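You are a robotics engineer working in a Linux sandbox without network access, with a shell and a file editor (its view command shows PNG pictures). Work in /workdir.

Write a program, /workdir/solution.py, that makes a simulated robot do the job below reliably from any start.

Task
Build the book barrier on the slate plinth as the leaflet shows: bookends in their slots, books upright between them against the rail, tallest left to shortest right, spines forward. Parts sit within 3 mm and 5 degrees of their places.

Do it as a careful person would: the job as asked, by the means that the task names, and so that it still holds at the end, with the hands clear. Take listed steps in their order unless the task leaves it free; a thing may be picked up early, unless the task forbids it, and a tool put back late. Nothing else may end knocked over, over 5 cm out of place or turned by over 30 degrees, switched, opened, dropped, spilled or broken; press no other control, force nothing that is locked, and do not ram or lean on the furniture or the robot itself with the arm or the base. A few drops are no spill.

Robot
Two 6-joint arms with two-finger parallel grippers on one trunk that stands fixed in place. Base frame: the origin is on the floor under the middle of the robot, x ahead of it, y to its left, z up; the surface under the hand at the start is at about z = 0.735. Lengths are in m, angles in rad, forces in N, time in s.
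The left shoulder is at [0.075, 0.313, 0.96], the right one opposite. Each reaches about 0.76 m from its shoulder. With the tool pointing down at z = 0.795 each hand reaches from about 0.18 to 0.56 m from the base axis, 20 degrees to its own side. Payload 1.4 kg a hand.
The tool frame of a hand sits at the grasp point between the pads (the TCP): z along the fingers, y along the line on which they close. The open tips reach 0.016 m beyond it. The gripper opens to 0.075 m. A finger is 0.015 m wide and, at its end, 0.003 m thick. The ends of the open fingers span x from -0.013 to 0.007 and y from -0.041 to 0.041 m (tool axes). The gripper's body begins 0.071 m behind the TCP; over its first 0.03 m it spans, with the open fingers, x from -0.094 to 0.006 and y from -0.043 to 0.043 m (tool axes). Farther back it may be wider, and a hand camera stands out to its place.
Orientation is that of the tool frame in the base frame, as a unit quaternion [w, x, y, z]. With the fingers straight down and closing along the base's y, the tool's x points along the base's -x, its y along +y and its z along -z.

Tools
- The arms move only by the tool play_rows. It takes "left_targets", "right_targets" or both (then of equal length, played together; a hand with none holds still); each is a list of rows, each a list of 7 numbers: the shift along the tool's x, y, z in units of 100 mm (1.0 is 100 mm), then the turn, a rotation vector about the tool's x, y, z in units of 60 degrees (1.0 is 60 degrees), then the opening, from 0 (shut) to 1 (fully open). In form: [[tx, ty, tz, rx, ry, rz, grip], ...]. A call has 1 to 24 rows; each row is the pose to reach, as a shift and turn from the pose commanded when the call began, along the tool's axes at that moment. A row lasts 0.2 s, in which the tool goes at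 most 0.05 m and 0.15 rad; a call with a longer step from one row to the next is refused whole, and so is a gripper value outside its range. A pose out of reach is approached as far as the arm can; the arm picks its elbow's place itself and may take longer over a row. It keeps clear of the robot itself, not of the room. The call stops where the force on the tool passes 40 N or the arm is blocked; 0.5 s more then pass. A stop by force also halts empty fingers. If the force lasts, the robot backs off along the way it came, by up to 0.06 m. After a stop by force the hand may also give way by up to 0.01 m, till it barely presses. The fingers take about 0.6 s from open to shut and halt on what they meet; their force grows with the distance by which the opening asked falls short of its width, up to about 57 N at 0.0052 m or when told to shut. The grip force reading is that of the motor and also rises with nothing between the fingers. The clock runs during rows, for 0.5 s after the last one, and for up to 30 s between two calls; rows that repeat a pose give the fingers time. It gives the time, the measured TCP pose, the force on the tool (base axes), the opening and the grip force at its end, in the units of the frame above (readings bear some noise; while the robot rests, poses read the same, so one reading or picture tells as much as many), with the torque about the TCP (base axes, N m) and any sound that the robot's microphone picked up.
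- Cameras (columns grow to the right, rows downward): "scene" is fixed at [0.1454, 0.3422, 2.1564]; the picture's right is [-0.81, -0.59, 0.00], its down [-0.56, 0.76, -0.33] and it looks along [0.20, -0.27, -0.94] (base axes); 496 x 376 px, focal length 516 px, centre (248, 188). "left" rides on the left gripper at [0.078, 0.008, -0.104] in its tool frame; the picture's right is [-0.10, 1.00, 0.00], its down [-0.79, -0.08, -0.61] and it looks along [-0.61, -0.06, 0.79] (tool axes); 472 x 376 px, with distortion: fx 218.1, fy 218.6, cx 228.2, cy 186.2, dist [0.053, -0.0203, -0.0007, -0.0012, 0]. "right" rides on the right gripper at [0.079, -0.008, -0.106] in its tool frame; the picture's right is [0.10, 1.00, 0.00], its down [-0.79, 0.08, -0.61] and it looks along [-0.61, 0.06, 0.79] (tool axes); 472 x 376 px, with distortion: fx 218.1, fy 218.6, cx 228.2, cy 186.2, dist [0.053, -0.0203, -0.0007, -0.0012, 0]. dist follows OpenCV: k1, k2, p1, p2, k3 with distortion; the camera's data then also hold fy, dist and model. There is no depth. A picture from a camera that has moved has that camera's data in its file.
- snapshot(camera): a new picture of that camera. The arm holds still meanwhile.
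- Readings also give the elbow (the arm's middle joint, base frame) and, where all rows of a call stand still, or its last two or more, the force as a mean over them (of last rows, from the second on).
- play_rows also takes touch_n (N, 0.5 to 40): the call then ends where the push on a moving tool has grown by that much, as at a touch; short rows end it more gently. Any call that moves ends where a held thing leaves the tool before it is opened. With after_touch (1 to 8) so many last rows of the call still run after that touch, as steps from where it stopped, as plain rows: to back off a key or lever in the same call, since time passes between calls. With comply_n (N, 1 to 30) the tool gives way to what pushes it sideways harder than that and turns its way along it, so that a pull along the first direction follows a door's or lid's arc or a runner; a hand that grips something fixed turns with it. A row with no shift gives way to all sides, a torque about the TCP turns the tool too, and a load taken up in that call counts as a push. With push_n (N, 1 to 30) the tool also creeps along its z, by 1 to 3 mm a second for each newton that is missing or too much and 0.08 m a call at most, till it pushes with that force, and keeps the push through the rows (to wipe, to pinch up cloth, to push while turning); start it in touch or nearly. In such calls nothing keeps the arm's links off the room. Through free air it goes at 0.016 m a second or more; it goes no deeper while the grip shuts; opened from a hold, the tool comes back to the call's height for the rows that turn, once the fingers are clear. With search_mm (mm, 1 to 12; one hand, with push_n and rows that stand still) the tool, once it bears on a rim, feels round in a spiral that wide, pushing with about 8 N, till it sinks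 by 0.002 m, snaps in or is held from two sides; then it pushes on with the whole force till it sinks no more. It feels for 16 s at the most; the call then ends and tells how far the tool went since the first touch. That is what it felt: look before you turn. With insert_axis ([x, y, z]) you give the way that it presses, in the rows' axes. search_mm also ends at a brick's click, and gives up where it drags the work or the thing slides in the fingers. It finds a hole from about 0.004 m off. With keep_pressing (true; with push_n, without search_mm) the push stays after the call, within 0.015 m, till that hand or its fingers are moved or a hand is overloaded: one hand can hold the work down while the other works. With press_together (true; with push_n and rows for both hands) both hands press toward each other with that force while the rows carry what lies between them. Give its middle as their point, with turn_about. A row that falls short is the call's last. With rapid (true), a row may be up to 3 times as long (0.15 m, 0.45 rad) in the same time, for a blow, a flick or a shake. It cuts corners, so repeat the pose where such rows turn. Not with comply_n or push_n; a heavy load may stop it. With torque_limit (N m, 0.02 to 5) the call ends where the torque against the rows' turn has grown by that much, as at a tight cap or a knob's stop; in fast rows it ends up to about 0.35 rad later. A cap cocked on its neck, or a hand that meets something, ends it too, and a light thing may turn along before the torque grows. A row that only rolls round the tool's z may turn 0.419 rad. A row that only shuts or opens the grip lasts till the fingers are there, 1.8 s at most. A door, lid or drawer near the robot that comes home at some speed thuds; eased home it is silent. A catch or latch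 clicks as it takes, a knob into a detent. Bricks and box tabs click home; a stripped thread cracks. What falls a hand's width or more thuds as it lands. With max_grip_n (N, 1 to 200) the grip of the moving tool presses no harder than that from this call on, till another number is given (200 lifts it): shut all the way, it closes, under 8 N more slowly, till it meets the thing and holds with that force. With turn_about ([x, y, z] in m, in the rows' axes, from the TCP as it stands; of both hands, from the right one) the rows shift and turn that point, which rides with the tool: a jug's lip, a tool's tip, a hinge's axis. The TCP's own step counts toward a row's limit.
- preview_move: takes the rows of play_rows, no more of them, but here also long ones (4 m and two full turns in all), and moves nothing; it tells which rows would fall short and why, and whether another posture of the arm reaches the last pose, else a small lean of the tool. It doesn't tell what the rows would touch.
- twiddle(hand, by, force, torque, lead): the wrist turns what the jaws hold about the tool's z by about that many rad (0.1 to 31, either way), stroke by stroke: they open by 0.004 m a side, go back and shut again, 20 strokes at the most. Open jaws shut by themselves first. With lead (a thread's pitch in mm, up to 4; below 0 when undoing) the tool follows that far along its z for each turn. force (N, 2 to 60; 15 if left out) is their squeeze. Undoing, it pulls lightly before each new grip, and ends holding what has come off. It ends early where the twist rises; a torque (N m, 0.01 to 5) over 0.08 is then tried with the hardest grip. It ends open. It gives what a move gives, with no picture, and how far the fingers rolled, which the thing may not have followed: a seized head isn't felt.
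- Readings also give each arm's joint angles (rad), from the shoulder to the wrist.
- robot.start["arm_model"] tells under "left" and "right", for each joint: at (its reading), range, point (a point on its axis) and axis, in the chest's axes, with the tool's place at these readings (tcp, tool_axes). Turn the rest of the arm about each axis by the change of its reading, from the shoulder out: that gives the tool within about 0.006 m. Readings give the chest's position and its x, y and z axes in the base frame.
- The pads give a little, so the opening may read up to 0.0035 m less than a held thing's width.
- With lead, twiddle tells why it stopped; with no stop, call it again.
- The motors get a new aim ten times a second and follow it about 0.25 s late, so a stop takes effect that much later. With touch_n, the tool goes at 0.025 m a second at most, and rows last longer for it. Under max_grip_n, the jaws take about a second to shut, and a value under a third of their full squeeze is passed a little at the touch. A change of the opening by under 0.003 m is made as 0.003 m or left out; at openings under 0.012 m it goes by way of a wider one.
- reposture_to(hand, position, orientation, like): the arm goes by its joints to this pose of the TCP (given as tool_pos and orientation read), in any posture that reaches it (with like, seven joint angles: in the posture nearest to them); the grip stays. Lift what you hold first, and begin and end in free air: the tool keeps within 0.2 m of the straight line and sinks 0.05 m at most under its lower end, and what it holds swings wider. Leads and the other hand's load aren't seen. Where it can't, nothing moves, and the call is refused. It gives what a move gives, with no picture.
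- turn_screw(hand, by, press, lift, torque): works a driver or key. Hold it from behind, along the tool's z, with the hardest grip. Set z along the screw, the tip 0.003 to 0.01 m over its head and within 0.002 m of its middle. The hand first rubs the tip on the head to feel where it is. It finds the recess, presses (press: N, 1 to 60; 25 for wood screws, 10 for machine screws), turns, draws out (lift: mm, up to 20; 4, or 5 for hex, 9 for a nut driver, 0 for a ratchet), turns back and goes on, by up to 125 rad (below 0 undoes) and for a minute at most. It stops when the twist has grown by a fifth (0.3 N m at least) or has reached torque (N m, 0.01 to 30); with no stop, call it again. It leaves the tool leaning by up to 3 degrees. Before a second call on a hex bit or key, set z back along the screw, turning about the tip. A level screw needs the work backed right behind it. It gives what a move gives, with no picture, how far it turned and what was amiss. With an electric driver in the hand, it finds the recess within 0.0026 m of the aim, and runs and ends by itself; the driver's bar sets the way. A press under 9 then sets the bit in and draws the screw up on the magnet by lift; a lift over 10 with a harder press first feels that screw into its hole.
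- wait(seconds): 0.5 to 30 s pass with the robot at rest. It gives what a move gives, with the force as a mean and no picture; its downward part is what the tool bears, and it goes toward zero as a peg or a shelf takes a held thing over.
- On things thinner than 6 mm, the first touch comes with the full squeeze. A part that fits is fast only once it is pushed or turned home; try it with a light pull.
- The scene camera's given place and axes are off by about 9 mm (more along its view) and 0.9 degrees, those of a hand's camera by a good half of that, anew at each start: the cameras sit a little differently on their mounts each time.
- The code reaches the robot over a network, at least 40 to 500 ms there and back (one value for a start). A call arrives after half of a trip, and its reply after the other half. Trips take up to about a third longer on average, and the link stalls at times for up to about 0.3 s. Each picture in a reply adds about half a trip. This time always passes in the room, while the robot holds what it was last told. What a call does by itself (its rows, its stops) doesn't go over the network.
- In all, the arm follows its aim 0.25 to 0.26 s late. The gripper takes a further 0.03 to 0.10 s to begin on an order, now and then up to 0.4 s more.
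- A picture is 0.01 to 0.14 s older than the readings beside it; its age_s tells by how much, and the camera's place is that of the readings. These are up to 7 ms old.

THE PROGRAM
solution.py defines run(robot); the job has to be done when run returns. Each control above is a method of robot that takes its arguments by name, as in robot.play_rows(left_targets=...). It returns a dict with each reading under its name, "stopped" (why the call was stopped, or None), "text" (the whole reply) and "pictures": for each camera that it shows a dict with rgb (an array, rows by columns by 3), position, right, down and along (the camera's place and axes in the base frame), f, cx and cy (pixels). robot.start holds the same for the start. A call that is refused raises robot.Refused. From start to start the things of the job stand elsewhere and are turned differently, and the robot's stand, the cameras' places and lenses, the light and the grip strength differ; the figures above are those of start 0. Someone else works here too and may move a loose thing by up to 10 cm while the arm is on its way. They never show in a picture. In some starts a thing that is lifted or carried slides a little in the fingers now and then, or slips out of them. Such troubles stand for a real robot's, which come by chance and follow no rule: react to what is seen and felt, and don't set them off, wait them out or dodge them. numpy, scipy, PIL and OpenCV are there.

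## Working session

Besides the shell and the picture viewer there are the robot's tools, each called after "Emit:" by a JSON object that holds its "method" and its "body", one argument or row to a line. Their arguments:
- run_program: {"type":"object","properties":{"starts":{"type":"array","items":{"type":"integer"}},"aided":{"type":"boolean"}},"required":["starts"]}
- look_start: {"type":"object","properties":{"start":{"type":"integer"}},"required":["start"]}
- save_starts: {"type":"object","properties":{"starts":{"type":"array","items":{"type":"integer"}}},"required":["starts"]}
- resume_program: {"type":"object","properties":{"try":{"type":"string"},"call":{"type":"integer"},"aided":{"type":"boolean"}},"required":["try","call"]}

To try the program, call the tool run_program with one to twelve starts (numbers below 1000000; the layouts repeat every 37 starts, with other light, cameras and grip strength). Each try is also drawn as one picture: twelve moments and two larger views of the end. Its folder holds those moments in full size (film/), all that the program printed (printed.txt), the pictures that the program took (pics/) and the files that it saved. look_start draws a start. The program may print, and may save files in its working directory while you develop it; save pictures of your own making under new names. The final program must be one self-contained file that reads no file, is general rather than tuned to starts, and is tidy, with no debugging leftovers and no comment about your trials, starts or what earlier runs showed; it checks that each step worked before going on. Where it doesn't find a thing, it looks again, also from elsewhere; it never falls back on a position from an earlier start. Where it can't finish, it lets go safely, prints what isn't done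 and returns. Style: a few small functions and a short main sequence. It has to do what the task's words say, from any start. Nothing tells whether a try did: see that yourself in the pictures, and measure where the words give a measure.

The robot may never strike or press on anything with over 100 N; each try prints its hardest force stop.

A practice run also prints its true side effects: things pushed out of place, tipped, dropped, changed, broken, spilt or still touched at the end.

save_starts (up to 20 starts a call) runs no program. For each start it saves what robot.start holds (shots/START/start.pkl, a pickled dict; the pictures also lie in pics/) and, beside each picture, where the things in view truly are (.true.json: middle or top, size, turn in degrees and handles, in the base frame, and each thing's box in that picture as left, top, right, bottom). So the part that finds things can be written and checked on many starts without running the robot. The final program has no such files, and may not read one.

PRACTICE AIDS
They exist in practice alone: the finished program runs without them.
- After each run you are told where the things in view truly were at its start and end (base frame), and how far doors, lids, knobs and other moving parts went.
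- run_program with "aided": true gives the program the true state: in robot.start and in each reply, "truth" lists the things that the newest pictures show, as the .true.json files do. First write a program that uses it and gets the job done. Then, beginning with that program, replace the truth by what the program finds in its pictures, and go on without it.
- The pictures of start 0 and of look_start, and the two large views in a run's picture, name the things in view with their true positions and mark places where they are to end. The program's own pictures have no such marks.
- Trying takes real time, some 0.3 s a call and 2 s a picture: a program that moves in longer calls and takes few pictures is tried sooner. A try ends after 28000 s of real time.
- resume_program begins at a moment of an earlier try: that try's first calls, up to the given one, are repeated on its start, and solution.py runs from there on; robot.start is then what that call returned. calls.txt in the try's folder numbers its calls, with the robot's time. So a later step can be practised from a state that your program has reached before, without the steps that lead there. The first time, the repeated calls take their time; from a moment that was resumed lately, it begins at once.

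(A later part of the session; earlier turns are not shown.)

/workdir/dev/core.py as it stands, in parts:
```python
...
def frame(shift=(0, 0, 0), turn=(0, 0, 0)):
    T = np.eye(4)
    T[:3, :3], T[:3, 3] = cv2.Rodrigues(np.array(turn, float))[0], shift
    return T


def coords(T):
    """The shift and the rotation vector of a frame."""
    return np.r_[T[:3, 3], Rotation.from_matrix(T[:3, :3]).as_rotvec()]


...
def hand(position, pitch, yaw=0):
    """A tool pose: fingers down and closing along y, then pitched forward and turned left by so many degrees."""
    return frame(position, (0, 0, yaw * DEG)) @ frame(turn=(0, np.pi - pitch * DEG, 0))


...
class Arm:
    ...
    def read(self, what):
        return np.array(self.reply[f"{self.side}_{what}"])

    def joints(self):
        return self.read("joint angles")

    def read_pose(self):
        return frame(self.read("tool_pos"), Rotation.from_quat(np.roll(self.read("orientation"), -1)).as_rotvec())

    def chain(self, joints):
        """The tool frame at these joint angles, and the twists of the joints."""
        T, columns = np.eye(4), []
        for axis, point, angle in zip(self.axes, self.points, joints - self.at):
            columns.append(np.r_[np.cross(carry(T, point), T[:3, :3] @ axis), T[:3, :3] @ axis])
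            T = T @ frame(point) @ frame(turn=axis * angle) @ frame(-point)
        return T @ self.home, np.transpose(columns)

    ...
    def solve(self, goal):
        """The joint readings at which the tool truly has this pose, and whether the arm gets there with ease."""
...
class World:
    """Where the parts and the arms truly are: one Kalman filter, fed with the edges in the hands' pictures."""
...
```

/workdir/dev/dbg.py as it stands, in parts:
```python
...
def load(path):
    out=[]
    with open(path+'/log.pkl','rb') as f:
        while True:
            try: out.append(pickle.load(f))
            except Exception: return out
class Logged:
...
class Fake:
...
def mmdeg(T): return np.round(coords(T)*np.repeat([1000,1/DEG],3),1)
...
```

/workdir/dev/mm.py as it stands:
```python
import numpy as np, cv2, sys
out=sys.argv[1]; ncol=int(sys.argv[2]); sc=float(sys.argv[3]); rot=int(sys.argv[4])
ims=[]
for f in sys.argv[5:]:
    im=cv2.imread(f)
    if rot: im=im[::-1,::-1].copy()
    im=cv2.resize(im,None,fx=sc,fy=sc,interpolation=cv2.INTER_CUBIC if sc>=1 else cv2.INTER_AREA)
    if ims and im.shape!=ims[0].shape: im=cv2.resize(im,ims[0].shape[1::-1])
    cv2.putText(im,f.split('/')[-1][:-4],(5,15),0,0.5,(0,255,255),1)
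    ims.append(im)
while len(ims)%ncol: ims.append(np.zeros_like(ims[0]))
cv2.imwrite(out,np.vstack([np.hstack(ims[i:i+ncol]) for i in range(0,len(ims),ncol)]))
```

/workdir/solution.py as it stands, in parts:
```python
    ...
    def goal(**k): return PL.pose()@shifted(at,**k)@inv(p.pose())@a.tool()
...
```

```bash
cd /workdir && cat runs/011_start0/notes.txt; python - <<'E'
for f in ('core','dbg'): exec(open(f'/workdir/dev/{f}.py').read())
log=load('runs/011_start0'); r=[x for x in log if x[0]=='play_rows'][-1]
print(r[2]['text'][-900:]); print(r[2].keys()); print(r[2]['stopped'])
E
```

```text
#1 move l at [240.9 485.  985.5] err [ 0.4 -0.8 -1.5] [-0.1  0.1 -0.1] F [-2.  -0.1  0.1] g 0.075 0.0 
#2 move l at [240.5 485.9 989. ] err [0.  0.1 2. ] [-0.   0.2  0.1] F [-0.3 -0.5  0.9] g 0.075 0.1 
#3 move l at [ 339.5   80.2 1022.9] err [-0.5  0.2  2.9] [-0.2 -0.3 -0. ] F [-1.3  0.9 -0.6] g 0.075 0.0 
#4 look left placed=False 
#5 move l at [398.2  42.9 998. ] err [-1.8  2.9 -2. ] [ 0.3  0.4 -0.2] F [-0.8  1.6  0.7] g 0.075 0.1 
#6 look left placed=True plih:160/0.86/0.66
#7 move l at [398.5  38.4 995.4] err [ 0.4 -3.7 -3.5] [ 0.5 -0.3  0.3] F [-0.5  0.5  0.1] g 0.075 0.0 
#8 move l at [ 302.9  221.2 1000.7] err [2.9 1.2 0.7] [-0.2 -0.1  0.3] F [1.6 0.  0.2] g 0.075 0.0 
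#9 look left placed=True plih:181/0.90/0.64
#10 move l at [297.2 221.3 997. ] err [-1.4 -0.2 -1.8] [-0.1 -0.2 -0.2] F [ 0.   0.2 -1.2] g 0.075 0.0 
#11 move l at [ 320.6  401.5 1030.5] err [0.6 1.5 0.5] [0.1 0.3 0.1] F [-0.2 -1.1  0.5] g 0.075 0.0 
#12 look left placed=True plih:141/0.71/0.53
#13 move r at [ 282.2 -435.9 1005.7] err [1.2 0.1 0.3] [-0.1  0.4  0.2] F [-0.5  0.  -0.7] g 0.075 0.0 
#14 move r at [ 336.7  -81.4 1021.9] err [-3.3 -1.4  1.9] [ 0.3 -0.3 -0.2] F [-0.2 -1.9 -1.2] g 0.075 0.1 
#15 look right placed=True plih:198/0.91/0.66
#16 move r at [404.1 -43.5 999. ] err [ 4.1 -3.5 -1. ] [ 0.1 -0.1  0. ] F [-3.1 -3.3 -1.9] g 0.075 0.0 
#17 look right placed=True plih:155/0.89/0.57
#18 move r at [403.1 -37.  995.8] err [-0.8  5.7 -2.3] [-0.4  0.2  0.1] F [ 0.2  0.9 -0.3] g 0.075 0.1 
#19 move r at [ 302.  -219.2  998.3] err [ 2.   0.8 -1.7] [ 0.4 -0.5 -0.1] F [-0.5  0.4 -1.1] g 0.075 0.1 
#20 look right placed=True plih:184/0.90/0.61
#21 move r at [ 298.6 -219.8 1000.1] err [-2.5 -1.2  1.1] [ 0.   0.3 -0.2] F [-0.6  0.5 -0.4] g 0.075 0.0 
#22 move r at [ 319.2 -401.3 1032.7] err [-0.8 -1.3  2.7] [-0.3 -0.2 -0. ] F [-0.7  0.4 -0.4] g 0.075 0.1 
#23 look right placed=True plih:142/0.70/0.50
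checkpoint survey at call 23
unknown []
#24 move r at [ 348.5 -247.5  965.3] err [0.2 2.4 0.3] [0.3 0.4 0.5] F [ 0.4 -0.2  0.3] g 0.075 0.2 
#25 look right placed=True plih:143/0.89/0.60 blak:110/0.64/0.37 gren:135/0.78/0.48 pink:116/0.75/0.51 orae:123/0.69/0.48 lefd:19/0.74/0.49 rigd:20/0.87/0.88
      black: est [   7.1 -263.    93. ] rot [0.  0.  0.2]  true [   7. -263.   93.] yaw 0.0 tilt 0  diff [ 0.1 -0.   0. ]
      left bookend: est [164.4 263.6  82.5] rot [ 0.   0.  -3.8]  true [170. 270.  82.] yaw 0.0 tilt 0  diff [-5.6 -6.4  0.5]
      right bookend: est [ 175.7 -269.6   82.5] rot [ 0.   0.  -2.7]  true [ 170. -270.   82.] yaw 0.0 tilt 0  diff [5.7 0.4 0.5]
      black: est [   7.1 -263.    93. ] rot [0.  0.  0.2]  true [   7. -263.   93.] yaw 0.0 tilt 0  diff [ 0.1 -0.   0. ]
      white: est [ 20.2 311.2  89. ] rot [0.  0.  1.1]  true [  7. 324.  89.] yaw 0.0 tilt 0  diff [ 13.2 -12.8   0. ]
      green: est [   8.7 -386.4   85. ] rot [ 0.   0.  -0.2]  true [   7. -385.   85.] yaw 0.0 tilt 0  diff [ 1.7 -1.4  0. ]
      yellow: est [ 18.1 205.9  81. ] rot [ 0.   0.  11.2]  true [  7. 202.  81.] yaw 0.0 tilt 0  diff [11.1  3.9  0. ]
      blue: est [  9.6 383.2  77. ] rot [0.  0.  0.5]  true [ -5. 385.  77.] yaw 0.0 tilt 0  diff [14.6 -1.8  0. ]
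      pink: est [  -4.7 -324.4   73. ] rot [ 0.   0.  -0.4]  true [  -5. -324.   73.] yaw 0.0 tilt 0  diff [ 0.3 -0.4  0. ]
      brown: est [  9.7 255.2  69. ] rot [ 0.   0.  -3.1]  true [ -5. 263.  69.] yaw 0.0 tilt 0  diff [14.7 -7.8  0. ]
      orange: est [  -5.  -202.3   65. ] rot [0. 0. 0.]  true [  -5. -202.   65.] yaw 0.0 tilt 0  diff [-0.  -0.3 -0. ]
#26 move r at [ 349.2 -252.3  922.2] err [ 0.7 -1.5 -0.8] [ 0.1  0.1 -0.4] F [0.4 0.5 0.1] g 0.075 0.1 
#27 move r at [ 349.3 -251.   862.3] err [ 0.8 -0.3  2.3] [-0.1 -0.7  0. ] F [ 0.4 -0.1 -0.2] g 0.075 0.0 
#28 move r at [ 346.7 -251.3  856.8] err [-1.8 -0.5 -3.2] [-0.3  0.5  0. ] F [-0.5  0.1  0.2] g 0.075 0.1 
#29 move r at [ 348.4 -251.2  858.9] err [-0.1 -0.4 -1.1] [-0.1  0.3  0. ] F [ 1.   0.7 -1.3] g 0.075 0.1 
#30 look right placed=True plih:120/0.79/0.62 blak:102/0.74/0.13 gren:126/0.49/0.11 pink:118/0.81/0.30 orae:110/0.46/0.23
      black: est [   8.  -263.3   93. ] rot [0.  0.  0.1]  true [   7. -263.   93.] yaw 0.0 tilt 0  diff [ 1.  -0.3 -0. ]
#31 move r at [ 356.5 -248.9  850.4] err [1.6 1.7 5.4] [ 0.3 -0.4  0.3] F [ 1.4 -0.5  1.2] g 0.0441 0.1 
#32 move r at [ 354.8 -251.3  843.2] err [-0.1 -0.7 -1.8] [-0.  -0.2 -0.1] F [-0.7  0.4  0.2] g 0.0441 0.1 
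#33 move r at [ 352.7 -252.2  842.6] err [-2.2 -1.6 -2.4] [-0.1  0.3 -0.2] F [ 0.4 -0.1 -2.1] g 0.0441 0.0 
#34 move r at [ 355.1 -250.1  844.9] err [ 0.2  0.5 -0.1] [-0.1  0.3 -0. ] F [ 0.7  0.1 -0.5] g 0.0441 0.0 
#35 move r at [ 377.4 -249.   840.7] err [-1.5  1.7  0.7] [ 0.2  0.1 -0. ] F [-1.1  1.   0.8] g 0.0441 0.0 
#36 move r at [ 380.2 -250.   842.2] err [1.4 0.7 2.2] [ 0.1 -0.7 -0.2] F [-1.8  1.   0.4] g 0.0441 0.1 
#37 move r at [ 380.8 -250.7  842. ] err [ 1.9 -0.   2. ] [ 0.1 -0.2  0.3] F [-2.2  0.5  1.9] g 0.0441 0.0 
#38 move r at [ 381.9 -250.3  842.6] err [3.1 0.5 2.6] [ 0.1 -0.6  0. ] F [0.4 0.8 1.5] g 0.0441 0.1 
#39 move r at [ 381.9 -249.7  842.3] err [3.  1.  2.3] [ 0.  -0.8  0. ] F [-1.5 -0.8  2.8] g 0.0441 0.0 
#40 look right placed=True plih:96/0.67/0.58 blak:113/0.39/0.13 gren:92/0.32/0.17 pink:135/0.78/0.33 orae:138/0.18/0.31
      black: est [   8.3 -263.6   93. ] rot [0.  0.  0.1]  true [   9. -264.   93.] yaw 1.0 tilt 0  diff [-0.7  0.4 -0. ]
checkpoint pregrip at call 40
#41 move r at [ 381.4 -249.6  842.3]  F [-1.6  0.2  2.4] g 0.0298 57.5 
#42 look right placed=True plih:95/0.76/0.59 blak:65/0.64/0.17 gren:91/0.34/0.20 pink:146/0.83/0.36 orae:146/0.40/0.32
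      black: est [   9.6 -263.    93.6] rot [0.3 0.5 0.3]  true [   9. -263.   93.] yaw -1.0 tilt 0  diff [0.6 0.  0.6]
in hand [-2.1  0.4  0.1  0.1 -1.2  0.1]
#43 move r at [ 372.3 -252.5  848.8] err [ -9.6  -2.4 -13.8] [-0.7  3.  -0. ] F [ 0.2 -0.2 -2.6] g 0.0298 56.8 
#44 look right placed=True plih:107/0.81/0.60 blak:63/0.61/0.23 gren:118/0.48/0.36 pink:136/0.81/0.44 orae:133/0.36/0.27
      black: est [   4.9 -265.    97.9] rot [-0.5  7.4  0.4]  true [  -1. -265.   96.] yaw -1.0 tilt 3  diff [ 5.9 -0.   1.9]
in hand [ 5.7  0.3 -0.4  0.1 -5.1  0.2]
#45 move r at [ 358.2 -253.7  980.5] err [-13.5  -1.3 -14.5] [-0.8  4.   0.3] F [-2.  -0.1 -5. ] g 0.0298 56.9 
#46 move r at [ 369.  -253.   992.7] err [-2.7 -0.6 -2.3] [ 0.  1. -0.] F [-0.8 -0.1 -4.3] g 0.0298 56.9 
#47 move r at [ 360.6 -127.7  997.5] err [ 2.5 -2.7  2.5] [-1.9 -1.4  1.5] F [ 0.8  1.1 -2.8] g 0.0298 56.7 
#48 move r at [364.3  89.  915.1] err [19.9  6.6 11.4] [ 0.4 -1.1  0.1] F [-0.9 -1.2 -2.7] g 0.0298 56.5 
#49 move r at [344.6  82.8 900.8] err [ 0.2  0.4 -2.9] [-0.4  0.1 -0.3] F [ 0.4  3.1 -3.6] g 0.0298 57.0 
#50 move r at [346.1  84.1 888.9] err [1.7 1.7 8.9] [ 0.8 -0.5 -0.1] F [ 0.  -0.4 -3. ] g 0.0298 57.5 
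#51 move r at [344.1  80.7 876.8] err [-0.3 -1.7 -3.2] [-0.1 -0.  -0.1] F [ 0.3 -0.5 -3.4] g 0.0298 57.2 
#52 look right placed=True plih:230/0.63/0.37 blak:67/0.55/0.29 yelw:161/0.71/0.66 bron:25/0.53/0.01 lefd:25/0.73/0.09 rigd:56/0.52/0.72
      black: est [-30.   67.  130.4] rot [-0.3 -3.7  0.2]  true [-30.  67. 129.] yaw -1.0 tilt 4  diff [-0.  -0.   1.4]
in hand [-2.2  0.7  1.6  0.2 -1.4  0.1]
checkpoint above at call 52
#53 move r at [352.4 103.  868.1] err [-1.7  0.2  0.5] [ 0.1 -0.1  0.3] F [-0.5 -1.4 -3.1] g 0.0298 57.0 
#54 look right placed=True plih:202/0.57/0.27 blak:67/0.66/0.16 yelw:140/0.64/0.56 bron:81/0.23/0.22 rigd:24/0.85/0.77
      black: est [-28.2  90.  120.3] rot [-0.   0.1  0.5]  true [-28.  90. 119.] yaw -1.0 tilt 1  diff [-0.2  0.   1.3]
off [-3.8 -4.2  3.3 -0.   0.1  0.5]
#55 move r at [353.2 107.9 867.7] err [-0.9  1.1  0.1] [-0.2  0.2 -0.1] F [-1.1 -2.9 -2.5] g 0.0298 56.9 
#56 look right placed=True plih:196/0.57/0.33 blak:65/0.71/0.20 yelw:149/0.62/0.59 bron:67/0.25/0.04 rigd:24/0.81/0.73
      black: est [-23.4  91.9 120.4] rot [-0.1  0.4 -0.3]  true [-24.  92. 119.] yaw -1.0 tilt 1  diff [ 0.6 -0.1  1.4]
off [ 0.5 -2.5  3.4 -0.1  0.4 -0.3]
#57 move r at [357.  107.5 869. ] err [ 3.  -1.3  1.5] [ 0.3  0.1 -0.2] F [ 0.5 -0.3 -3.2] g 0.0298 56.7 
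#58 look right placed=True plih:190/0.58/0.29 blak:67/0.66/0.18 yelw:150/0.64/0.58 bron:66/0.28/0.04 rigd:24/0.84/0.77
      black: est [-22.4  93.3 121.1] rot [ 0.3  0.1 -0.2]  true [-23.  94. 120.] yaw -1.0 tilt 1  diff [ 0.6 -0.7  1.1]
off [ 1.9 -0.4  4.1  0.3  0.1 -0.2]
#59 move r at [353.7 108.1 867.9] err [-0.2 -0.6  0.4] [ 0.1  0.1 -0. ] F [ 0.  -0.1 -3.6] g 0.0298 57.2 
#60 look right placed=True plih:194/0.56/0.32 blak:66/0.67/0.21 yelw:147/0.61/0.60 bron:66/0.26/0.04 rigd:24/0.80/0.73
      black: est [-23.   92.5 120.3] rot [ 0.   0.1 -0.2]  true [-23.  93. 119.] yaw -1.0 tilt 1  diff [-0.  -0.5  1.3]
off [ 1.3 -1.6  3.3  0.   0.1 -0.2]
#61 move r at [354.9 106.9 866.3] err [-0.1 -0.2  1.4] [-0.2  0.   0.1] F [ 0.  -0.5 -1. ] g 0.0298 57.3 
off [ 1.2 -2.   1.8 -0.1  0.1 -0.2]
#62 move r at [356.3 108.1 866.3] err [1.3 1.2 3. ] [ 0.4 -0.3  0.1] F [ 0.   0.9 -1.5] g 0.0298 56.2 
off [ 2.9 -0.1  2.   0.3 -0.1 -0.1]
#63 move r at [356.2 108.  866.1] err [-0.1 -0.1  2.9] [-0.  -0.1 -0. ] F [-0.9 -0.1  0.5] g 0.0298 57.4 
off [ 3.  -0.3  1.9  0.2 -0.2 -0.1]
#64 look right placed=True plih:191/0.53/0.25 blak:66/0.67/0.17 yelw:147/0.61/0.55 bron:68/0.27/0.08 rigd:22/0.87/0.82
      black: est [-22.6  94.3 119.2] rot [ 0.2 -0.2 -0. ]  true [-23.  94. 118.] yaw -1.0 tilt 1  diff [0.4 0.3 1.2]
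off [ 2.2  0.5  2.2  0.2 -0.2 -0. ]
#65 move r at [363.4 111.5 871.4]  F [-0.1  3.3 -0.3] g 0.0439 0.0 
#66 look right placed=True plih:149/0.67/0.35 blak:92/0.61/0.20 yelw:154/0.64/0.66 bron:67/0.27/0.02 rigd:22/0.94/0.70
      black: est [-19.4  94.5 117. ] rot [ 0.   0.  -0.1]  true [-21.  94. 117.] yaw -1.0 tilt 0  diff [ 1.6  0.5 -0. ]
off [ 5.1  0.3 -0.   0.   0.  -0.1]
#67 move r at [333.5 116.7 873.2] err [1.5 4.4 1.9] [ 0.5 -0.4 -0.3] F [ 0.7  1.  -1.1] g 0.0439 0.0 
#68 look right placed=True plih:192/0.57/0.36 blak:91/0.63/0.16 whie:43/0.55/0.45 yelw:133/0.58/0.62 bron:103/0.22/0.33 rigd:36/0.66/0.72
      black: est [-19.2  94.3 117. ] rot [ 0.   0.  -0.3]  true [-21.  94. 117.] yaw -1.0 tilt 0  diff [ 1.8  0.3 -0. ]
off [ 5.3  0.1 -0.   0.   0.  -0.3]
checkpoint set at call 68
#69 move r at [335.4 113.  872.7] err [ 7.1  4.5 16.7] [ 2.  -3.5 -1.1] F [ 0.1 -0.2  2.1] g 0.0296 57.1 
#70 move r at [334.5 113.2 872.2] err [ 6.2  4.7 16.2] [ 2.1 -2.5 -0.6] F [0.3 0.3 5.2] g 0.0296 57.2 
on: [0.206, 0.15, 0.967, -0.005]
left_contact_force: [-0.3, 0.2, -0.4]
left_ft_torque: [0.01, -0.03, 0.01]
left_grip_width: 0.075
left_gripper_force: 0.2
left_joint angles: [-0.45, -0.113, 0.0, 1.717, 1.196, 1.33, -0.717]
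left_elbow: [0.0509, 0.296, 1.222]
right_tool_pos: [0.3358, 0.1224, 0.8803]
right_orientation: [0.441, 0.022, 0.897, 0.019]
right_contact_force: [1.2, -0.9, 4.6]
right_ft_torque: [-0.07, -0.19, -0.05]
right_grip_width: 0.0296
right_gripper_force: 56.9
right_joint angles: [1.182, 0.654, 0.0, 1.508, 0.504, 2.386, 1.023]
right_elbow: [0.1281, -0.1329, 1.169]
right hand out of reach, approached as far as the arm can: row 1 (row 1: the arm would meet the robot's body; short by 0.019 m and 0.052 rad)
right joints allow a turn about the tool's z of: [1.047, -3.142]
chest position: [-0.0001, -0.0001, 0.9601]
chest axes: [[1.0, 0.0, 0.0001], [0.0, 1.0, 0.0], [-0.0001, 0.0, 1.0]]
dict_keys(['stopped', 'text', 'time_s', 'left_tool_pos', 'left_orientation', 'left_contact_force', 'left_ft_torque', 'left_grip_width', 'left_gripper_force', 'left_joint angles', 'left_elbow', 'right_tool_pos', 'right_orientation', 'right_contact_force', 'right_ft_torque', 'right_grip_width', 'right_gripper_force', 'right_joint angles', 'right_elbow', 'right hand out of reach, approached as far as the arm can', "right joints allow a turn about the tool's z of", 'chest position', 'chest axes', 'truth', 'pictures'])
None
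```

```bash
cd /workdir && r=runs/011_start0; python dev/mm.py /tmp/m.png 2 0.9 0 $r/v025.jpg $r/v030.jpg $r/v040.jpg $r/v044.jpg $r/v052.jpg $r/v060.jpg
```

```text
(no output)
```

View /tmp/m.png

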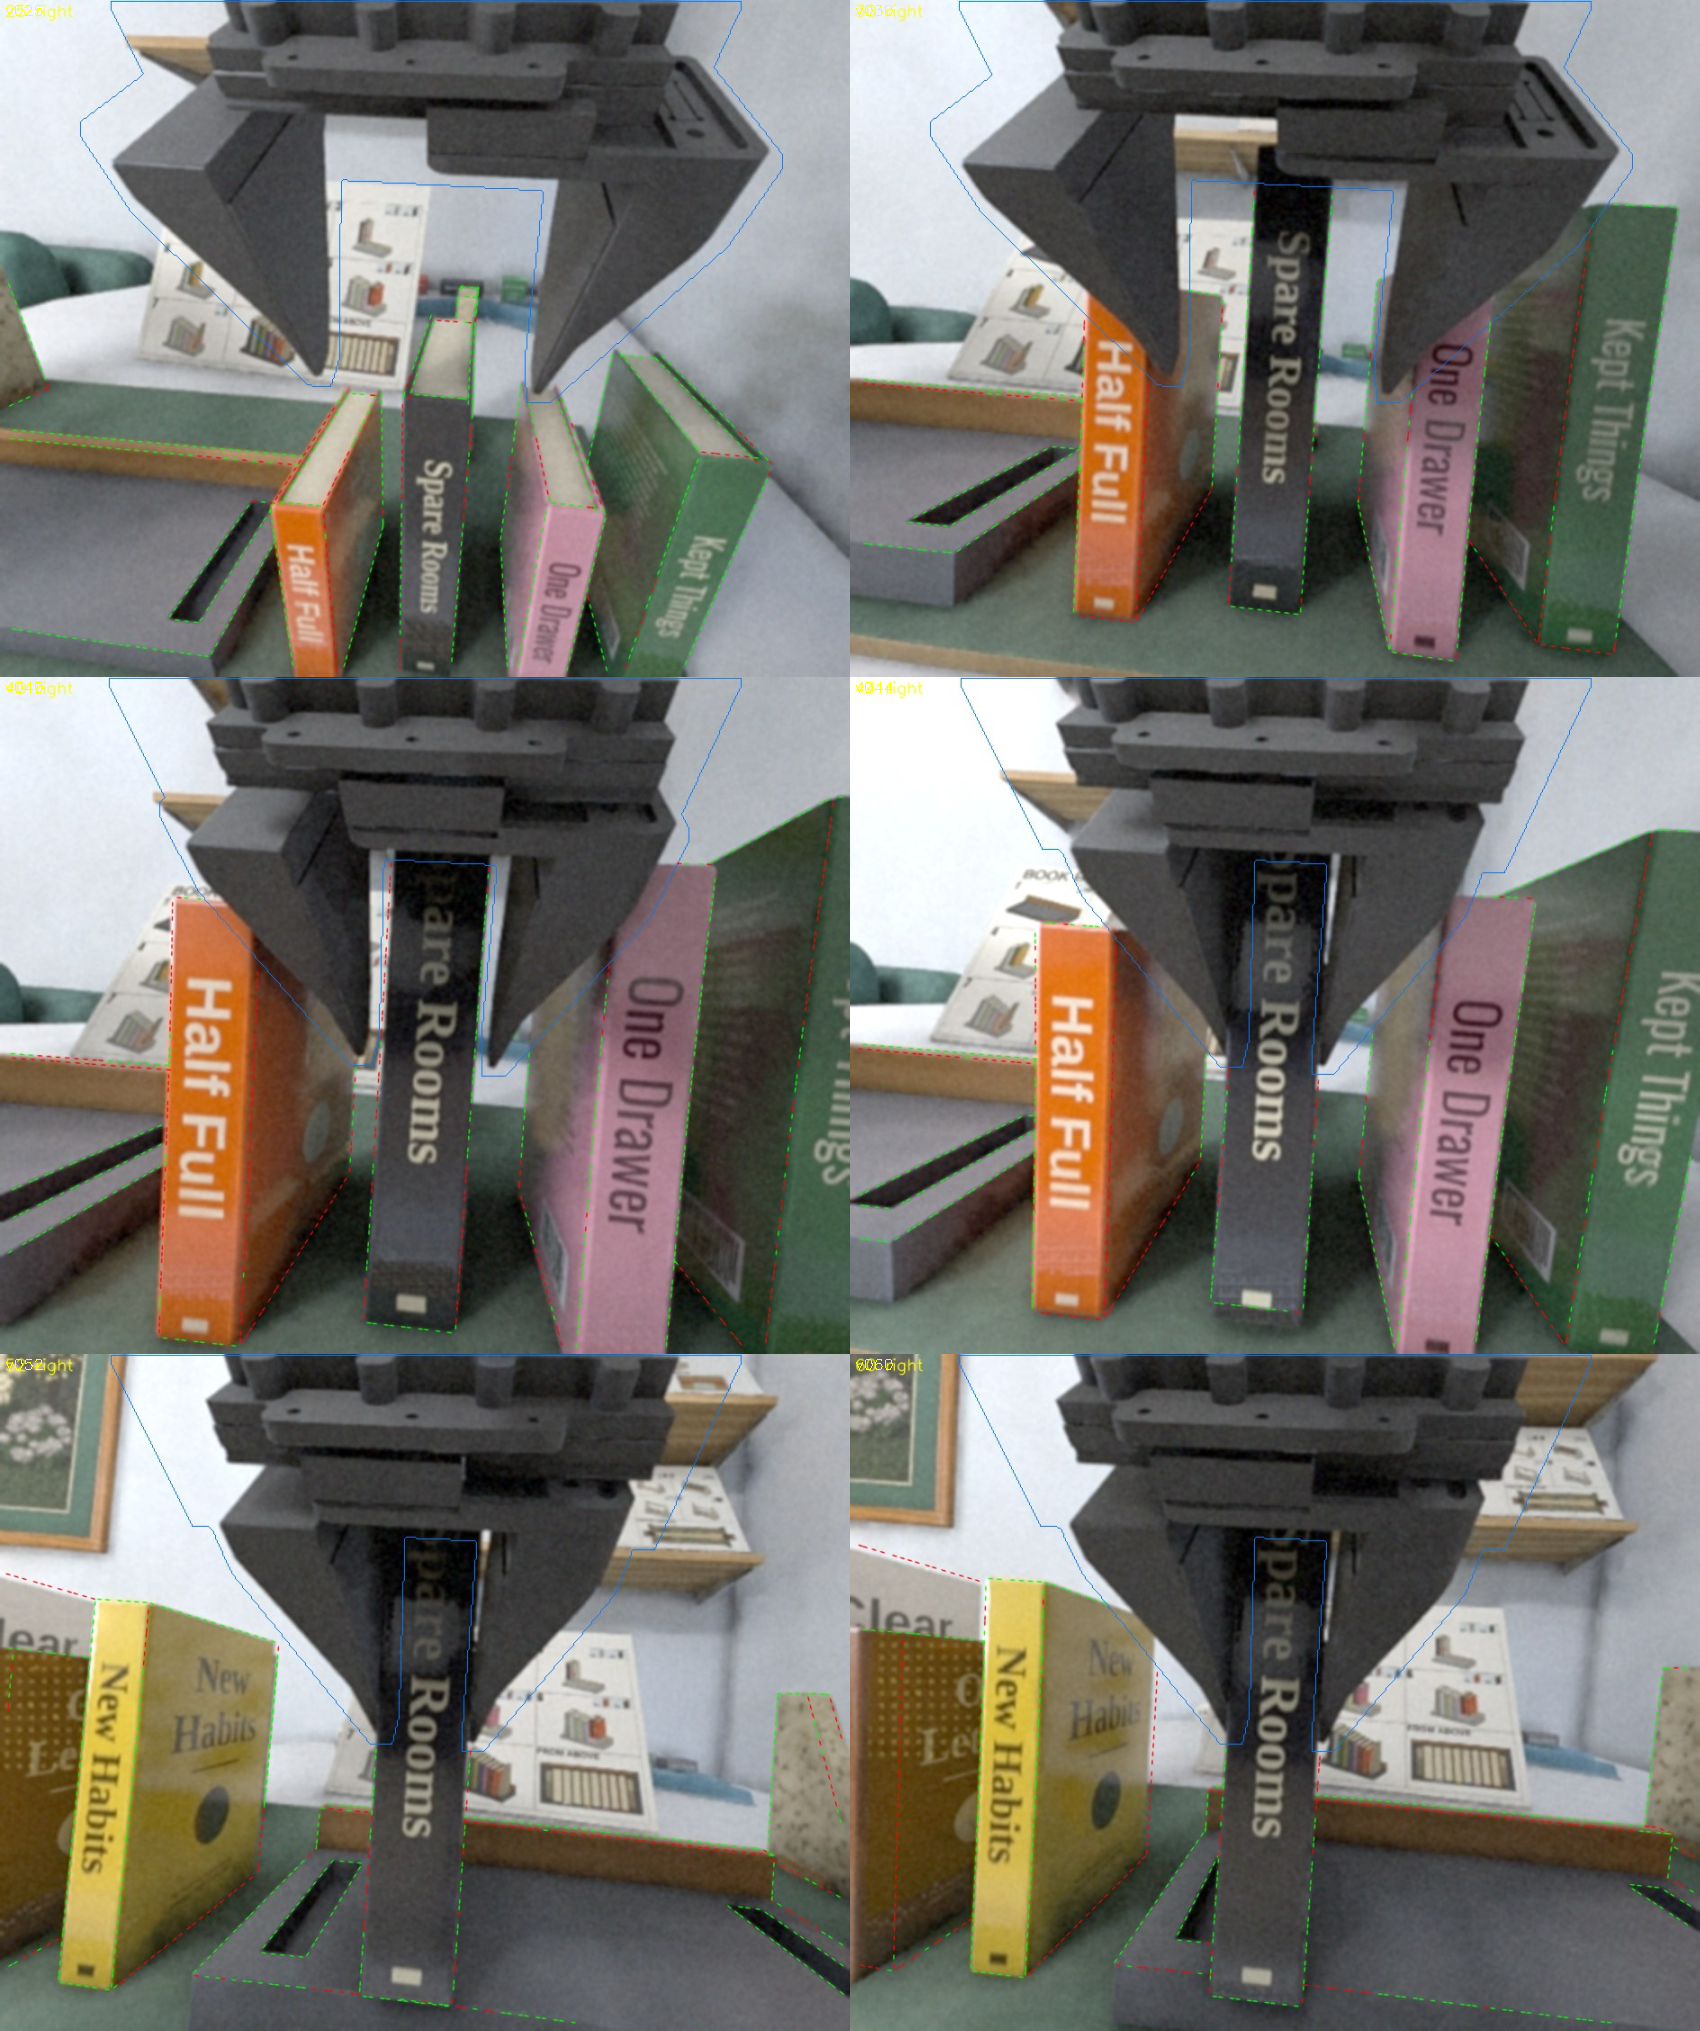

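```bash
cd /workdir && cat > dev/j1.py <<'E'
for f in ('core','dbg'): exec(open(f'/workdir/dev/{f}.py').read())
log=load(sys.argv[1]); side=sys.argv[2]; start=log[0][2]; W=World(Fake(start)); a=W.arms[side]
def ik(goal,q):
    for _ in range(30):
        T,J=a.chain(q); J=np.vstack([J[:3]+np.cross(J[3:].T,T[:3,3]).T,0.3*J[3:]])
        miss=np.r_[goal[:3,3]-T[:3,3],0.3*coords(goal@inv(T))[3:]]
        q=q+np.linalg.solve(J.T@J+1e-7*np.eye(7),J.T@miss).clip(-0.2,0.2)
        if norm(miss)<1e-6: break
    return q
C=a.read_pose(); n=0; qp=ik(a.read_pose(),a.joints()); I=[0,1,3,4,5,6]
np.set_printoptions(precision=2,suppress=True,linewidth=250,floatmode='fixed')
print(start['text'][:100], mmdeg(inv(a.chain(a.joints())[0])@a.read_pose()))
f=lambda v:' '.join(f'{x:6.2f}' for x in v)
for name,kw,r in log[1:]:
    if r is None: continue
    n+=1
    if name!='play_rows' or side+'_targets' not in kw: continue
    row=np.array(kw[side+'_targets'][-1]); C=C@frame(row[:3]/10,row[3:6]*60*DEG); a.reply=r
    q=ik(a.read_pose(),a.joints()); qc=ik(C,q)
    print(f'{n:3d} dq',f((q-qp)[I]/DEG),'| cmd-q',f((qc-q)[I]/DEG),'|',f((C[:3,3]-a.read_pose()[:3,3])*1000),'|',len(kw[side+'_targets']),a.read('contact_force'),r['stopped'] or ''); qp=q
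E
python dev/j1.py runs/011_start0 right
```

```text
time_s: 0.0
left_tool_pos: [0.2405, 0.4858, 0.9773]
left_orientation: [0.003, 0.0, 1.0, 0.004]
left_ [ 0.10  0.20  0.00  0.10 -0.10 -0.00]
 13 dq  -4.51 -10.91   9.92 -10.99  -8.16  -4.03 | cmd-q  -0.38  -0.47   0.50  -0.30  -0.36  -0.09 |  -1.20  -0.10  -0.30 | 3 [-0.50  0.00 -0.70] 
 14 dq  69.64  20.70 -26.22   5.89  16.71  68.29 | cmd-q  -0.12   0.70  -0.69  -0.06   0.14  -0.14 |   3.31   1.05  -0.89 | 11 [-0.20 -1.90 -1.20] 
 16 dq   3.89  16.05 -16.55  -0.25  17.67  26.38 | cmd-q   0.58   1.04  -1.68   1.07   0.27   0.64 |  -0.78   4.55   0.14 | 5 [-3.10 -3.30 -1.90] 
 18 dq  -0.07  -7.64  13.17 -16.63  -5.85 -26.46 | cmd-q  -0.14  -0.41   0.09   0.03  -0.04  -0.01 |   0.04  -1.23   2.49 | 5 [ 0.20  0.90 -0.30] 
 19 dq -18.47 -43.63  45.12  -7.16  -8.26 -16.99 | cmd-q  -0.16  -0.25  -0.66   1.23  -0.04  -0.15 |  -2.31  -1.82   3.12 | 7 [-0.50  0.40 -1.10] 
 21 dq  -3.50   6.56  -6.86   7.28  -9.40 -15.78 | cmd-q  -0.04   0.15  -0.59   0.55   0.10  -0.26 |   0.23  -0.64   2.05 | 4 [-0.60  0.50 -0.40] 
 22 dq -42.43   7.47 -14.03  10.16 -14.73 -40.28 | cmd-q   0.31   0.43  -0.41   0.17   0.08   0.10 |   1.55   0.85  -0.02 | 6 [-0.70  0.40 -0.40] 
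 24 dq  35.29  -4.58  21.79 -28.23  18.57  45.56 | cmd-q  -0.09  -0.05   0.17  -0.27   0.35   0.05 |   0.56  -1.37  -0.30 | 6 [ 0.40 -0.20  0.30] 
 26 dq   2.27 -12.52  27.18 -32.50   5.50   0.10 | cmd-q   0.25  -0.18   0.17  -0.23   0.40  -0.18 |  -0.02   0.04   0.48 | 4 [0.40 0.50 0.10] 
 27 dq   0.44   9.57  10.49 -20.81   0.27  -0.29 | cmd-q   0.10   0.46  -0.07   0.03   0.13  -0.05 |  -0.46  -0.00  -1.88 | 3 [ 0.40 -0.10 -0.20] 
 28 dq   0.09   1.00   0.08   0.11   0.03   0.12 | cmd-q  -0.03  -0.00  -0.36   0.27  -0.09   0.05 |   1.26   0.51   1.39 | 2 [-0.50  0.10  0.20] 
 29 dq  -0.25  -0.12  -0.45   0.40  -0.32   0.00 | cmd-q   0.10  -0.33  -0.20   0.11   0.03   0.15 |   1.29   0.92   2.55 | 2 [ 1.00  0.70 -1.30] 
 31 dq  -0.23   3.36   0.23  -4.54  -0.28  -0.10 | cmd-q  -0.00   0.68   0.35  -0.97   0.27   0.15 |  -0.19  -0.74  -2.84 | 2 [ 1.40 -0.50  1.20] 
 32 dq  -0.17   1.44   0.97  -2.08   0.34  -0.02 | cmd-q   0.06   0.32  -0.07  -0.02   0.17   0.17 |  -0.07  -0.04  -1.07 | 2 [-0.70  0.40  0.20] 
 33 dq  -0.09  -0.29   0.05   0.71  -0.04  -0.00 | cmd-q   0.21   0.22  -0.54   0.24   0.11   0.19 |   2.06   1.56   1.39 | 2 [ 0.40 -0.10 -2.10] 
 34 dq   0.27   0.10  -0.83   0.75   0.05   0.12 | cmd-q   0.09   0.02  -0.18  -0.25   0.00   0.08 |   1.79   1.05   1.56 | 2 [ 0.70  0.10 -0.50] 
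 35 dq  -1.24   6.29  -3.77  -2.94  -1.05  -0.70 | cmd-q  -0.28   0.40  -0.30  -0.61  -0.15  -0.35 |   3.30  -0.69   1.02 | 2 [-1.10  1.00  0.80] 
 36 dq  -0.19   0.16   0.04  -0.98   0.13  -0.22 | cmd-q  -0.46   0.67  -0.45  -0.04  -0.43  -0.57 |   1.98  -1.45  -1.18 | 2 [-1.80  1.00  0.40] 
 37 dq  -0.42   0.13  -0.45   0.68  -0.68  -0.57 | cmd-q  -0.22   0.80  -0.14  -0.16  -0.01  -0.23 |   0.05  -1.42  -3.18 | 2 [-2.20  0.50  1.90] 
 38 dq   0.21   0.12  -0.01  -0.42   0.41   0.24 | cmd-q  -0.19   0.82   0.18   0.13  -0.02  -0.13 |  -2.99  -1.89  -5.77 | 2 [0.40 0.80 1.50] 
 39 dq   0.17   0.08   0.16  -0.37   0.15   0.08 | cmd-q  -0.33   0.75   0.34   0.79  -0.18  -0.10 |  -5.97  -2.97  -8.02 | 2 [-1.50 -0.80  2.80] 
 41 dq  -0.10   0.01   0.06  -0.05  -0.19  -0.01 | cmd-q  -0.23   0.74   0.28   0.83   0.01  -0.09 |  -5.77  -2.87  -7.72 | 2 [-1.60  0.20  2.40] 
 43 dq  -0.04  -3.14  -1.66   7.87  -0.01  -0.04 | cmd-q  -0.20  -0.70  -0.38  -0.14   0.02  -0.05 |   4.22  -0.23   6.25 | 2 [ 0.20 -0.20 -2.60] 
 45 dq   0.21 -15.03 -24.59  43.72  -0.14   0.01 | cmd-q  -0.46  -1.08  -1.19  -3.06   0.12  -0.10 |  14.42   0.51  20.97 | 5 [-2.00 -0.10 -5.00] 
 46 dq  -0.44  -0.16  -1.09  -1.85  -0.19   0.02 | cmd-q  -0.30  -1.31  -0.97  -4.05   0.37  -0.17 |  15.68   0.74  24.49 | 2 [-0.80 -0.10 -4.30] 
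 47 dq  29.61   7.02  -1.87  -7.06  24.13  17.20 | cmd-q  -0.44  -0.65  -1.21  -3.82   1.65   0.01 |  13.96   3.55  23.10 | 5 [ 0.80  1.10 -2.80] 
 48 dq  20.68  44.60 -35.91   5.02  12.70  23.76 | cmd-q   0.01  -1.66  -0.09  -2.26   2.78   0.19 |   8.21   2.34  22.29 | 7 [-0.90 -1.20 -2.70] 
 49 dq   1.82  -0.74   3.50   0.81   0.49   3.22 | cmd-q  -0.07  -2.13   0.26  -2.63   2.61  -0.05 |   8.70   3.04  23.66 | 2 [ 0.40  3.10 -3.60] 
 50 dq  -0.12   0.42   2.70  -4.67  -0.15  -0.29 | cmd-q  -0.10  -1.17   0.60  -3.15   2.44  -0.26 |   8.45   2.52  14.72 | 2 [ 0.00 -0.40 -3.00] 
 51 dq   0.06   0.84   1.30  -1.11   0.01   0.02 | cmd-q  -0.13  -1.14  -0.25  -2.43   2.31  -0.31 |   9.30   4.58  17.79 | 2 [ 0.30 -0.50 -3.40] 
 53 dq  -0.38   5.31  -9.06   6.07  -3.30   1.67 | cmd-q  -0.37  -0.91  -0.93  -1.69   2.25  -0.07 |  11.86   4.58  18.61 | 2 [-0.50 -1.40 -3.10] 
 55 dq  -0.09   1.36  -2.39   1.62   0.17   0.63 | cmd-q  -0.52  -1.26  -0.23  -2.48   2.22  -0.37 |  12.80   3.35  18.80 | 2 [-1.10 -2.90 -2.50] 
 57 dq  -0.15  -0.08   0.12  -0.69  -0.02  -0.30 | cmd-q  -0.07  -1.05  -0.21  -2.42   2.52  -0.24 |   9.80   4.69  17.31 | 2 [ 0.50 -0.30 -3.20] 
 59 dq   0.28  -0.02   0.18   0.09   0.13   0.10 | cmd-q  -0.04  -0.86  -0.37  -2.49   2.65  -0.31 |  10.07   5.37  16.82 | 2 [ 0.00 -0.10 -3.60] 
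 61 dq   0.01   0.15   0.13  -0.20   0.04  -0.09 | cmd-q  -0.06  -0.73  -0.22  -2.85   2.61  -0.24 |  10.35   5.72  15.41 | 2 [ 0.00 -0.50 -1.00] 
 62 dq  -0.06   0.04   0.14  -0.74   0.02  -0.19 | cmd-q  -0.01  -0.50  -0.09  -2.66   2.58  -0.07 |   9.21   4.68  12.40 | 2 [ 0.00  0.90 -1.50] 
 63 dq   0.03  -0.04   0.14  -0.16   0.10  -0.02 | cmd-q  -0.05  -0.19   0.03  -3.05   2.47  -0.07 |   9.46   4.93   9.51 | 2 [-0.90 -0.10  0.50] 
 65 dq  -0.08  -0.15   0.56  -2.84   1.95  -0.22 | cmd-q   0.03  -0.04  -0.53  -0.21   0.52   0.16 |   2.16   2.43   4.41 | 2 [-0.10  3.30 -0.30] 
 67 dq   3.36  -1.21   1.33   2.59   1.87   4.59 | cmd-q  -0.09  -0.61   0.74  -0.59   0.18  -0.26 |   0.69  -1.75   2.09 | 2 [ 0.70  1.00 -1.10] 
 69 dq  -0.58  -0.11  -0.34   1.12  -1.56   0.18 | cmd-q  -0.33   0.75   0.64   1.19  -2.59  -0.55 |  -6.06  -5.86 -15.01 | 2 [ 0.10 -0.20  2.10] 
 70 dq  -0.23  -0.12  -0.14   0.35  -1.19  -0.37 | cmd-q  -0.29   2.18   0.81   2.46  -4.13  -0.60 | -12.94 -10.93 -31.00 | 2 [0.30 0.30 5.20] 
 71 dq   0.01  -0.01   0.01   0.01   0.01   0.02 | cmd-q  -0.21   3.53   1.13   3.60  -5.66  -0.71 | -20.29 -16.64 -46.53 | 2 [ 1.20 -0.90  4.60] 
```

```bash
cd /workdir && cat > solution.py <<'E'
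for f in ('core','dbg','task'): exec(open(f'/workdir/dev/{f}.py').read())
def run(robot):
    robot=Logged(robot); W=World(robot); L,R=W.arms.values()
    def ik(a,goal,q):
        for _ in range(30):
            T,J=a.chain(q); J=np.vstack([J[:3]+np.cross(J[3:].T,T[:3,3]).T,0.3*J[3:]])
            miss=np.r_[goal[:3,3]-T[:3,3],0.3*coords(goal@inv(T))[3:]]
            q=q+np.linalg.solve(J.T@J+1e-7*np.eye(7),J.T@miss).clip(-0.2,0.2)
            if norm(miss)<1e-6: break
        return q
    out=[]
    for a in (R,):
        C=a.read_pose()
        def to(T,n=1,hold=0):
            nonlocal C
            way=coords(inv(C)@T); rows=[[*(10*s[:3]).tolist(),*(s[3:]/(60*DEG)).tolist(),0.5] for s in np.linspace(0*way,way,n+1)[1:]]
            a.reply=robot.play_rows(**{a.side+'_targets':rows+rows[-1:]*hold}); C=T
            out.append((a.side,n,hold,ik(a,C,a.joints()),ik(a,a.read_pose(),a.joints()),a.read('contact_force')))
        T0=hand((0.36,a.sign*0.03,1.0),48); to(T0,16,2); q0=ik(a,T0,a.joints()); d=np.array([1,1,0,-1,1,1,1.])*DEG
        for s in [*np.arange(0.2,1.3,0.2),*np.arange(1.0,-0.9,-0.2),*np.arange(-0.6,0.7,0.2)]: to(a.chain(q0+s*d)[0])
        for k in range(3): to(C,1,8)
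        for n in (1,3,6,12):
            for s in (-1.5,1.5): to(a.chain(q0+s*d)[0],n)
        to(C,1,10)
    pickle.dump(out,open('out.pkl','wb'))
E
cat > dev/j2.py <<'E'
import pickle,sys,numpy as np
I=[0,1,3,4,5,6]; f=lambda v:' '.join(f'{x:6.2f}' for x in v)
out=pickle.load(open(sys.argv[1]+'/out.pkl','rb')); q0=out[0][3]
for s,n,h,qc,q,F in out: print(n,h,f'{np.degrees(qc-q0)[0]:5.2f} q',f(np.degrees(q-q0)[I]),'| lag',f(np.degrees(qc-q)[I]))
E
```

```text
(no output)
```

Emit:
{"method": "run_program", "body": {
  "starts": [1]
}}

```text
start 1: the program ran to its end; ended at 56 s after 36 calls; force stops 0; side effects: none; picture: runs/012_start1/film.png
truly, at the start (base frame, m): granite bookend middle [0.65, 0.284, 0.826], turned -90.0 degrees; granite bookend middle [0.65, -0.256, 0.826], turned -90.0 degrees; black pocket book middle [0.487, -0.249, 0.837], turned -90.0 degrees; white pocket book middle [0.487, 0.338, 0.833], turned -90.0 degrees; green pocket book middle [0.487, -0.371, 0.829], turned -90.0 degrees; yellow pocket book middle [0.487, 0.216, 0.825], turned -90.0 degrees; blue pocket book middle [0.475, 0.399, 0.821], turned -90.0 degrees; pink pocket book middle [0.475, -0.31, 0.817], turned -90.0 degrees; brown pocket book middle [0.475, 0.277, 0.813], turned -90.0 degrees; orange pocket book middle [0.475, -0.188, 0.809], turned -90.0 degrees
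truly, at the end (base frame, m): granite bookend middle [0.65, 0.284, 0.826], turned -90.0 degrees; granite bookend middle [0.65, -0.256, 0.826], turned -90.0 degrees; black pocket book middle [0.487, -0.249, 0.837], turned -90.0 degrees; white pocket book middle [0.487, 0.338, 0.833], turned -90.0 degrees; green pocket book middle [0.487, -0.371, 0.829], turned -90.0 degrees; yellow pocket book middle [0.487, 0.216, 0.825], turned -90.0 degrees; blue pocket book middle [0.475, 0.399, 0.821], turned -90.0 degrees; pink pocket book middle [0.475, -0.31, 0.817], turned -90.0 degrees; brown pocket book middle [0.475, 0.277, 0.813], turned -90.0 degrees; orange pocket book middle [0.475, -0.188, 0.809], turned -90.0 degrees; slate plinth middle [0.48, 0.014, 0.77], turned -90.0 degrees; green project board middle [0.555, 0.014, 0.745], turned -90.0 degrees; brown shipping box left bottom flap middle [0.415, -0.086, 0.609], turned to 0.0 degrees (shut 90.0, open 0.0); brown shipping box front bottom flap middle [0.411, -0.121, 0.602], turned to 0.0 degrees (shut 90.0, open 0.0)
truly, parts that move: brown shipping box left bottom flap turns from 90 (shut) to 0 (open) degrees: 0 at the start, 0 to 0 on the way, 0 at the end; brown shipping box front bottom flap turns from 90 (shut) to 0 (open) degrees: 0 at the start, 0 to 0 on the way, 0 at the end
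```

```bash
cd /workdir && python dev/j2.py runs/012_start1; tail -5 runs/012_start1/calls.txt
```

```text
16 2  0.00 q  -0.16  -0.64   1.14  -0.25  -0.30  -0.47 | lag   0.16   0.64  -1.14   0.25   0.30   0.47
1 0  0.20 q  -0.13  -0.32   0.63  -0.24  -0.24  -0.15 | lag   0.33   0.52  -0.83   0.44   0.44   0.35
1 0  0.40 q   0.01   0.13   0.01   0.38  -0.22   0.27 | lag   0.39   0.27  -0.41   0.02   0.62   0.13
1 0  0.60 q   0.26   0.19  -0.21   0.51  -0.09   0.46 | lag   0.34   0.41  -0.39   0.09   0.69   0.14
1 0  0.80 q   0.64   0.40  -0.39   0.51   0.33   0.59 | lag   0.16   0.40  -0.41   0.29   0.47   0.21
1 0  1.00 q   0.97   0.77  -0.73   1.03   0.96   1.16 | lag   0.03   0.23  -0.27  -0.03   0.04  -0.16
1 0  1.20 q   1.00   0.94  -0.86   1.01   0.98   1.19 | lag   0.20   0.26  -0.34   0.19   0.22   0.01
1 0  1.00 q   0.97   0.85  -0.76   0.89   0.88   1.15 | lag   0.03   0.15  -0.24   0.11   0.12  -0.15
1 0  0.80 q   0.74   0.93  -0.81   0.84   0.87   1.05 | lag   0.06  -0.13   0.01  -0.04  -0.07  -0.25
1 0  0.60 q   0.72   0.87  -0.75   0.79   0.82   0.89 | lag  -0.12  -0.27   0.15  -0.19  -0.22  -0.29
1 0  0.40 q   0.67   0.88  -0.82   0.91   0.88   0.86 | lag  -0.27  -0.48   0.42  -0.51  -0.48  -0.46
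1 0  0.20 q   0.49   0.87  -0.74   0.74   0.86   0.52 | lag  -0.29  -0.67   0.54  -0.54  -0.66  -0.32
1 0 -0.00 q   0.13   0.24   0.07  -0.14   0.23  -0.01 | lag  -0.13  -0.24  -0.07   0.14  -0.23   0.01
1 0 -0.20 q   0.01   0.15   0.09  -0.15   0.16  -0.14 | lag  -0.21  -0.35   0.11  -0.05  -0.36  -0.06
1 0 -0.40 q  -0.19   0.15   0.11  -0.01  -0.08  -0.08 | lag  -0.21  -0.55   0.29  -0.39  -0.32  -0.32
1 0 -0.60 q  -0.31  -0.03   0.19  -0.04  -0.04  -0.13 | lag  -0.29  -0.57   0.41  -0.56  -0.56  -0.47
1 0 -0.80 q  -0.64  -0.18   0.21  -0.09  -0.37  -0.41 | lag  -0.16  -0.62   0.59  -0.71  -0.43  -0.39
1 0 -0.60 q  -0.50  -0.10   0.15  -0.08  -0.34  -0.40 | lag  -0.10  -0.50   0.45  -0.52  -0.26  -0.20
1 0 -0.40 q  -0.43  -0.08   0.12  -0.03  -0.30  -0.33 | lag   0.03  -0.32   0.28  -0.37  -0.10  -0.07
1 0 -0.20 q  -0.29  -0.09   0.13  -0.03  -0.30  -0.19 | lag   0.09  -0.11   0.07  -0.17   0.10  -0.01
1 0 -0.00 q  -0.18  -0.07   0.11   0.04  -0.24  -0.08 | lag   0.18   0.07  -0.11  -0.04   0.24   0.08
1 0  0.20 q   0.14   0.17  -0.09   0.12   0.20   0.02 | lag   0.06   0.03  -0.11   0.08  -0.00   0.18
1 0  0.40 q   0.29   0.12  -0.07   0.18   0.21   0.18 | lag   0.11   0.28  -0.33   0.22   0.19   0.22
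1 0  0.60 q   0.29   0.23  -0.19   0.19   0.21   0.18 | lag   0.31   0.37  -0.41   0.41   0.39   0.42
1 8  0.60 q   0.28   0.24  -0.23   0.20   0.20   0.16 | lag   0.32   0.36  -0.37   0.40   0.40   0.44
1 8  0.60 q   0.29   0.25  -0.27   0.23   0.21   0.17 | lag   0.31   0.35  -0.33   0.37   0.39   0.43
1 8  0.60 q   0.29   0.22  -0.24   0.23   0.21   0.18 | lag   0.31   0.38  -0.36   0.37   0.39   0.42
1 0 -1.50 q  -1.54  -1.21   1.53  -1.71  -1.50  -1.51 | lag   0.04  -0.29  -0.03   0.21  -0.00   0.01
1 0  1.50 q   1.37   1.57  -1.31   1.44   1.35   1.42 | lag   0.13  -0.07  -0.19   0.06   0.15   0.08
3 0 -1.50 q  -1.12  -0.86   1.12  -1.23  -0.92  -0.78 | lag  -0.38  -0.64   0.38  -0.27  -0.58  -0.72
3 0  1.50 q   1.31   1.49  -1.39   1.29   1.31   1.13 | lag   0.19   0.01  -0.11   0.21   0.19   0.37
6 0 -1.50 q  -1.21  -0.77   1.13  -1.21  -0.95  -1.06 | lag  -0.29  -0.73   0.37  -0.29  -0.55  -0.44
6 0  1.50 q   1.32   0.97  -0.66   0.60   1.04   0.92 | lag   0.18   0.53  -0.84   0.90   0.46   0.58
12 0 -1.50 q  -1.21  -0.92   1.12  -1.28  -0.79  -1.20 | lag  -0.29  -0.58   0.38  -0.22  -0.71  -0.30
12 0  1.50 q   1.15   1.20  -1.19   1.29   1.00   1.16 | lag   0.35   0.30  -0.31   0.21   0.50   0.34
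1 10  1.50 q   1.28   1.21  -1.17   1.23   1.14   1.23 | lag   0.22   0.29  -0.33   0.27   0.36   0.27
32 44.1 s play_rows
33 46.2 s play_rows
34 49.5 s play_rows
35 52.8 s play_rows
36 55.9 s play_rows
```

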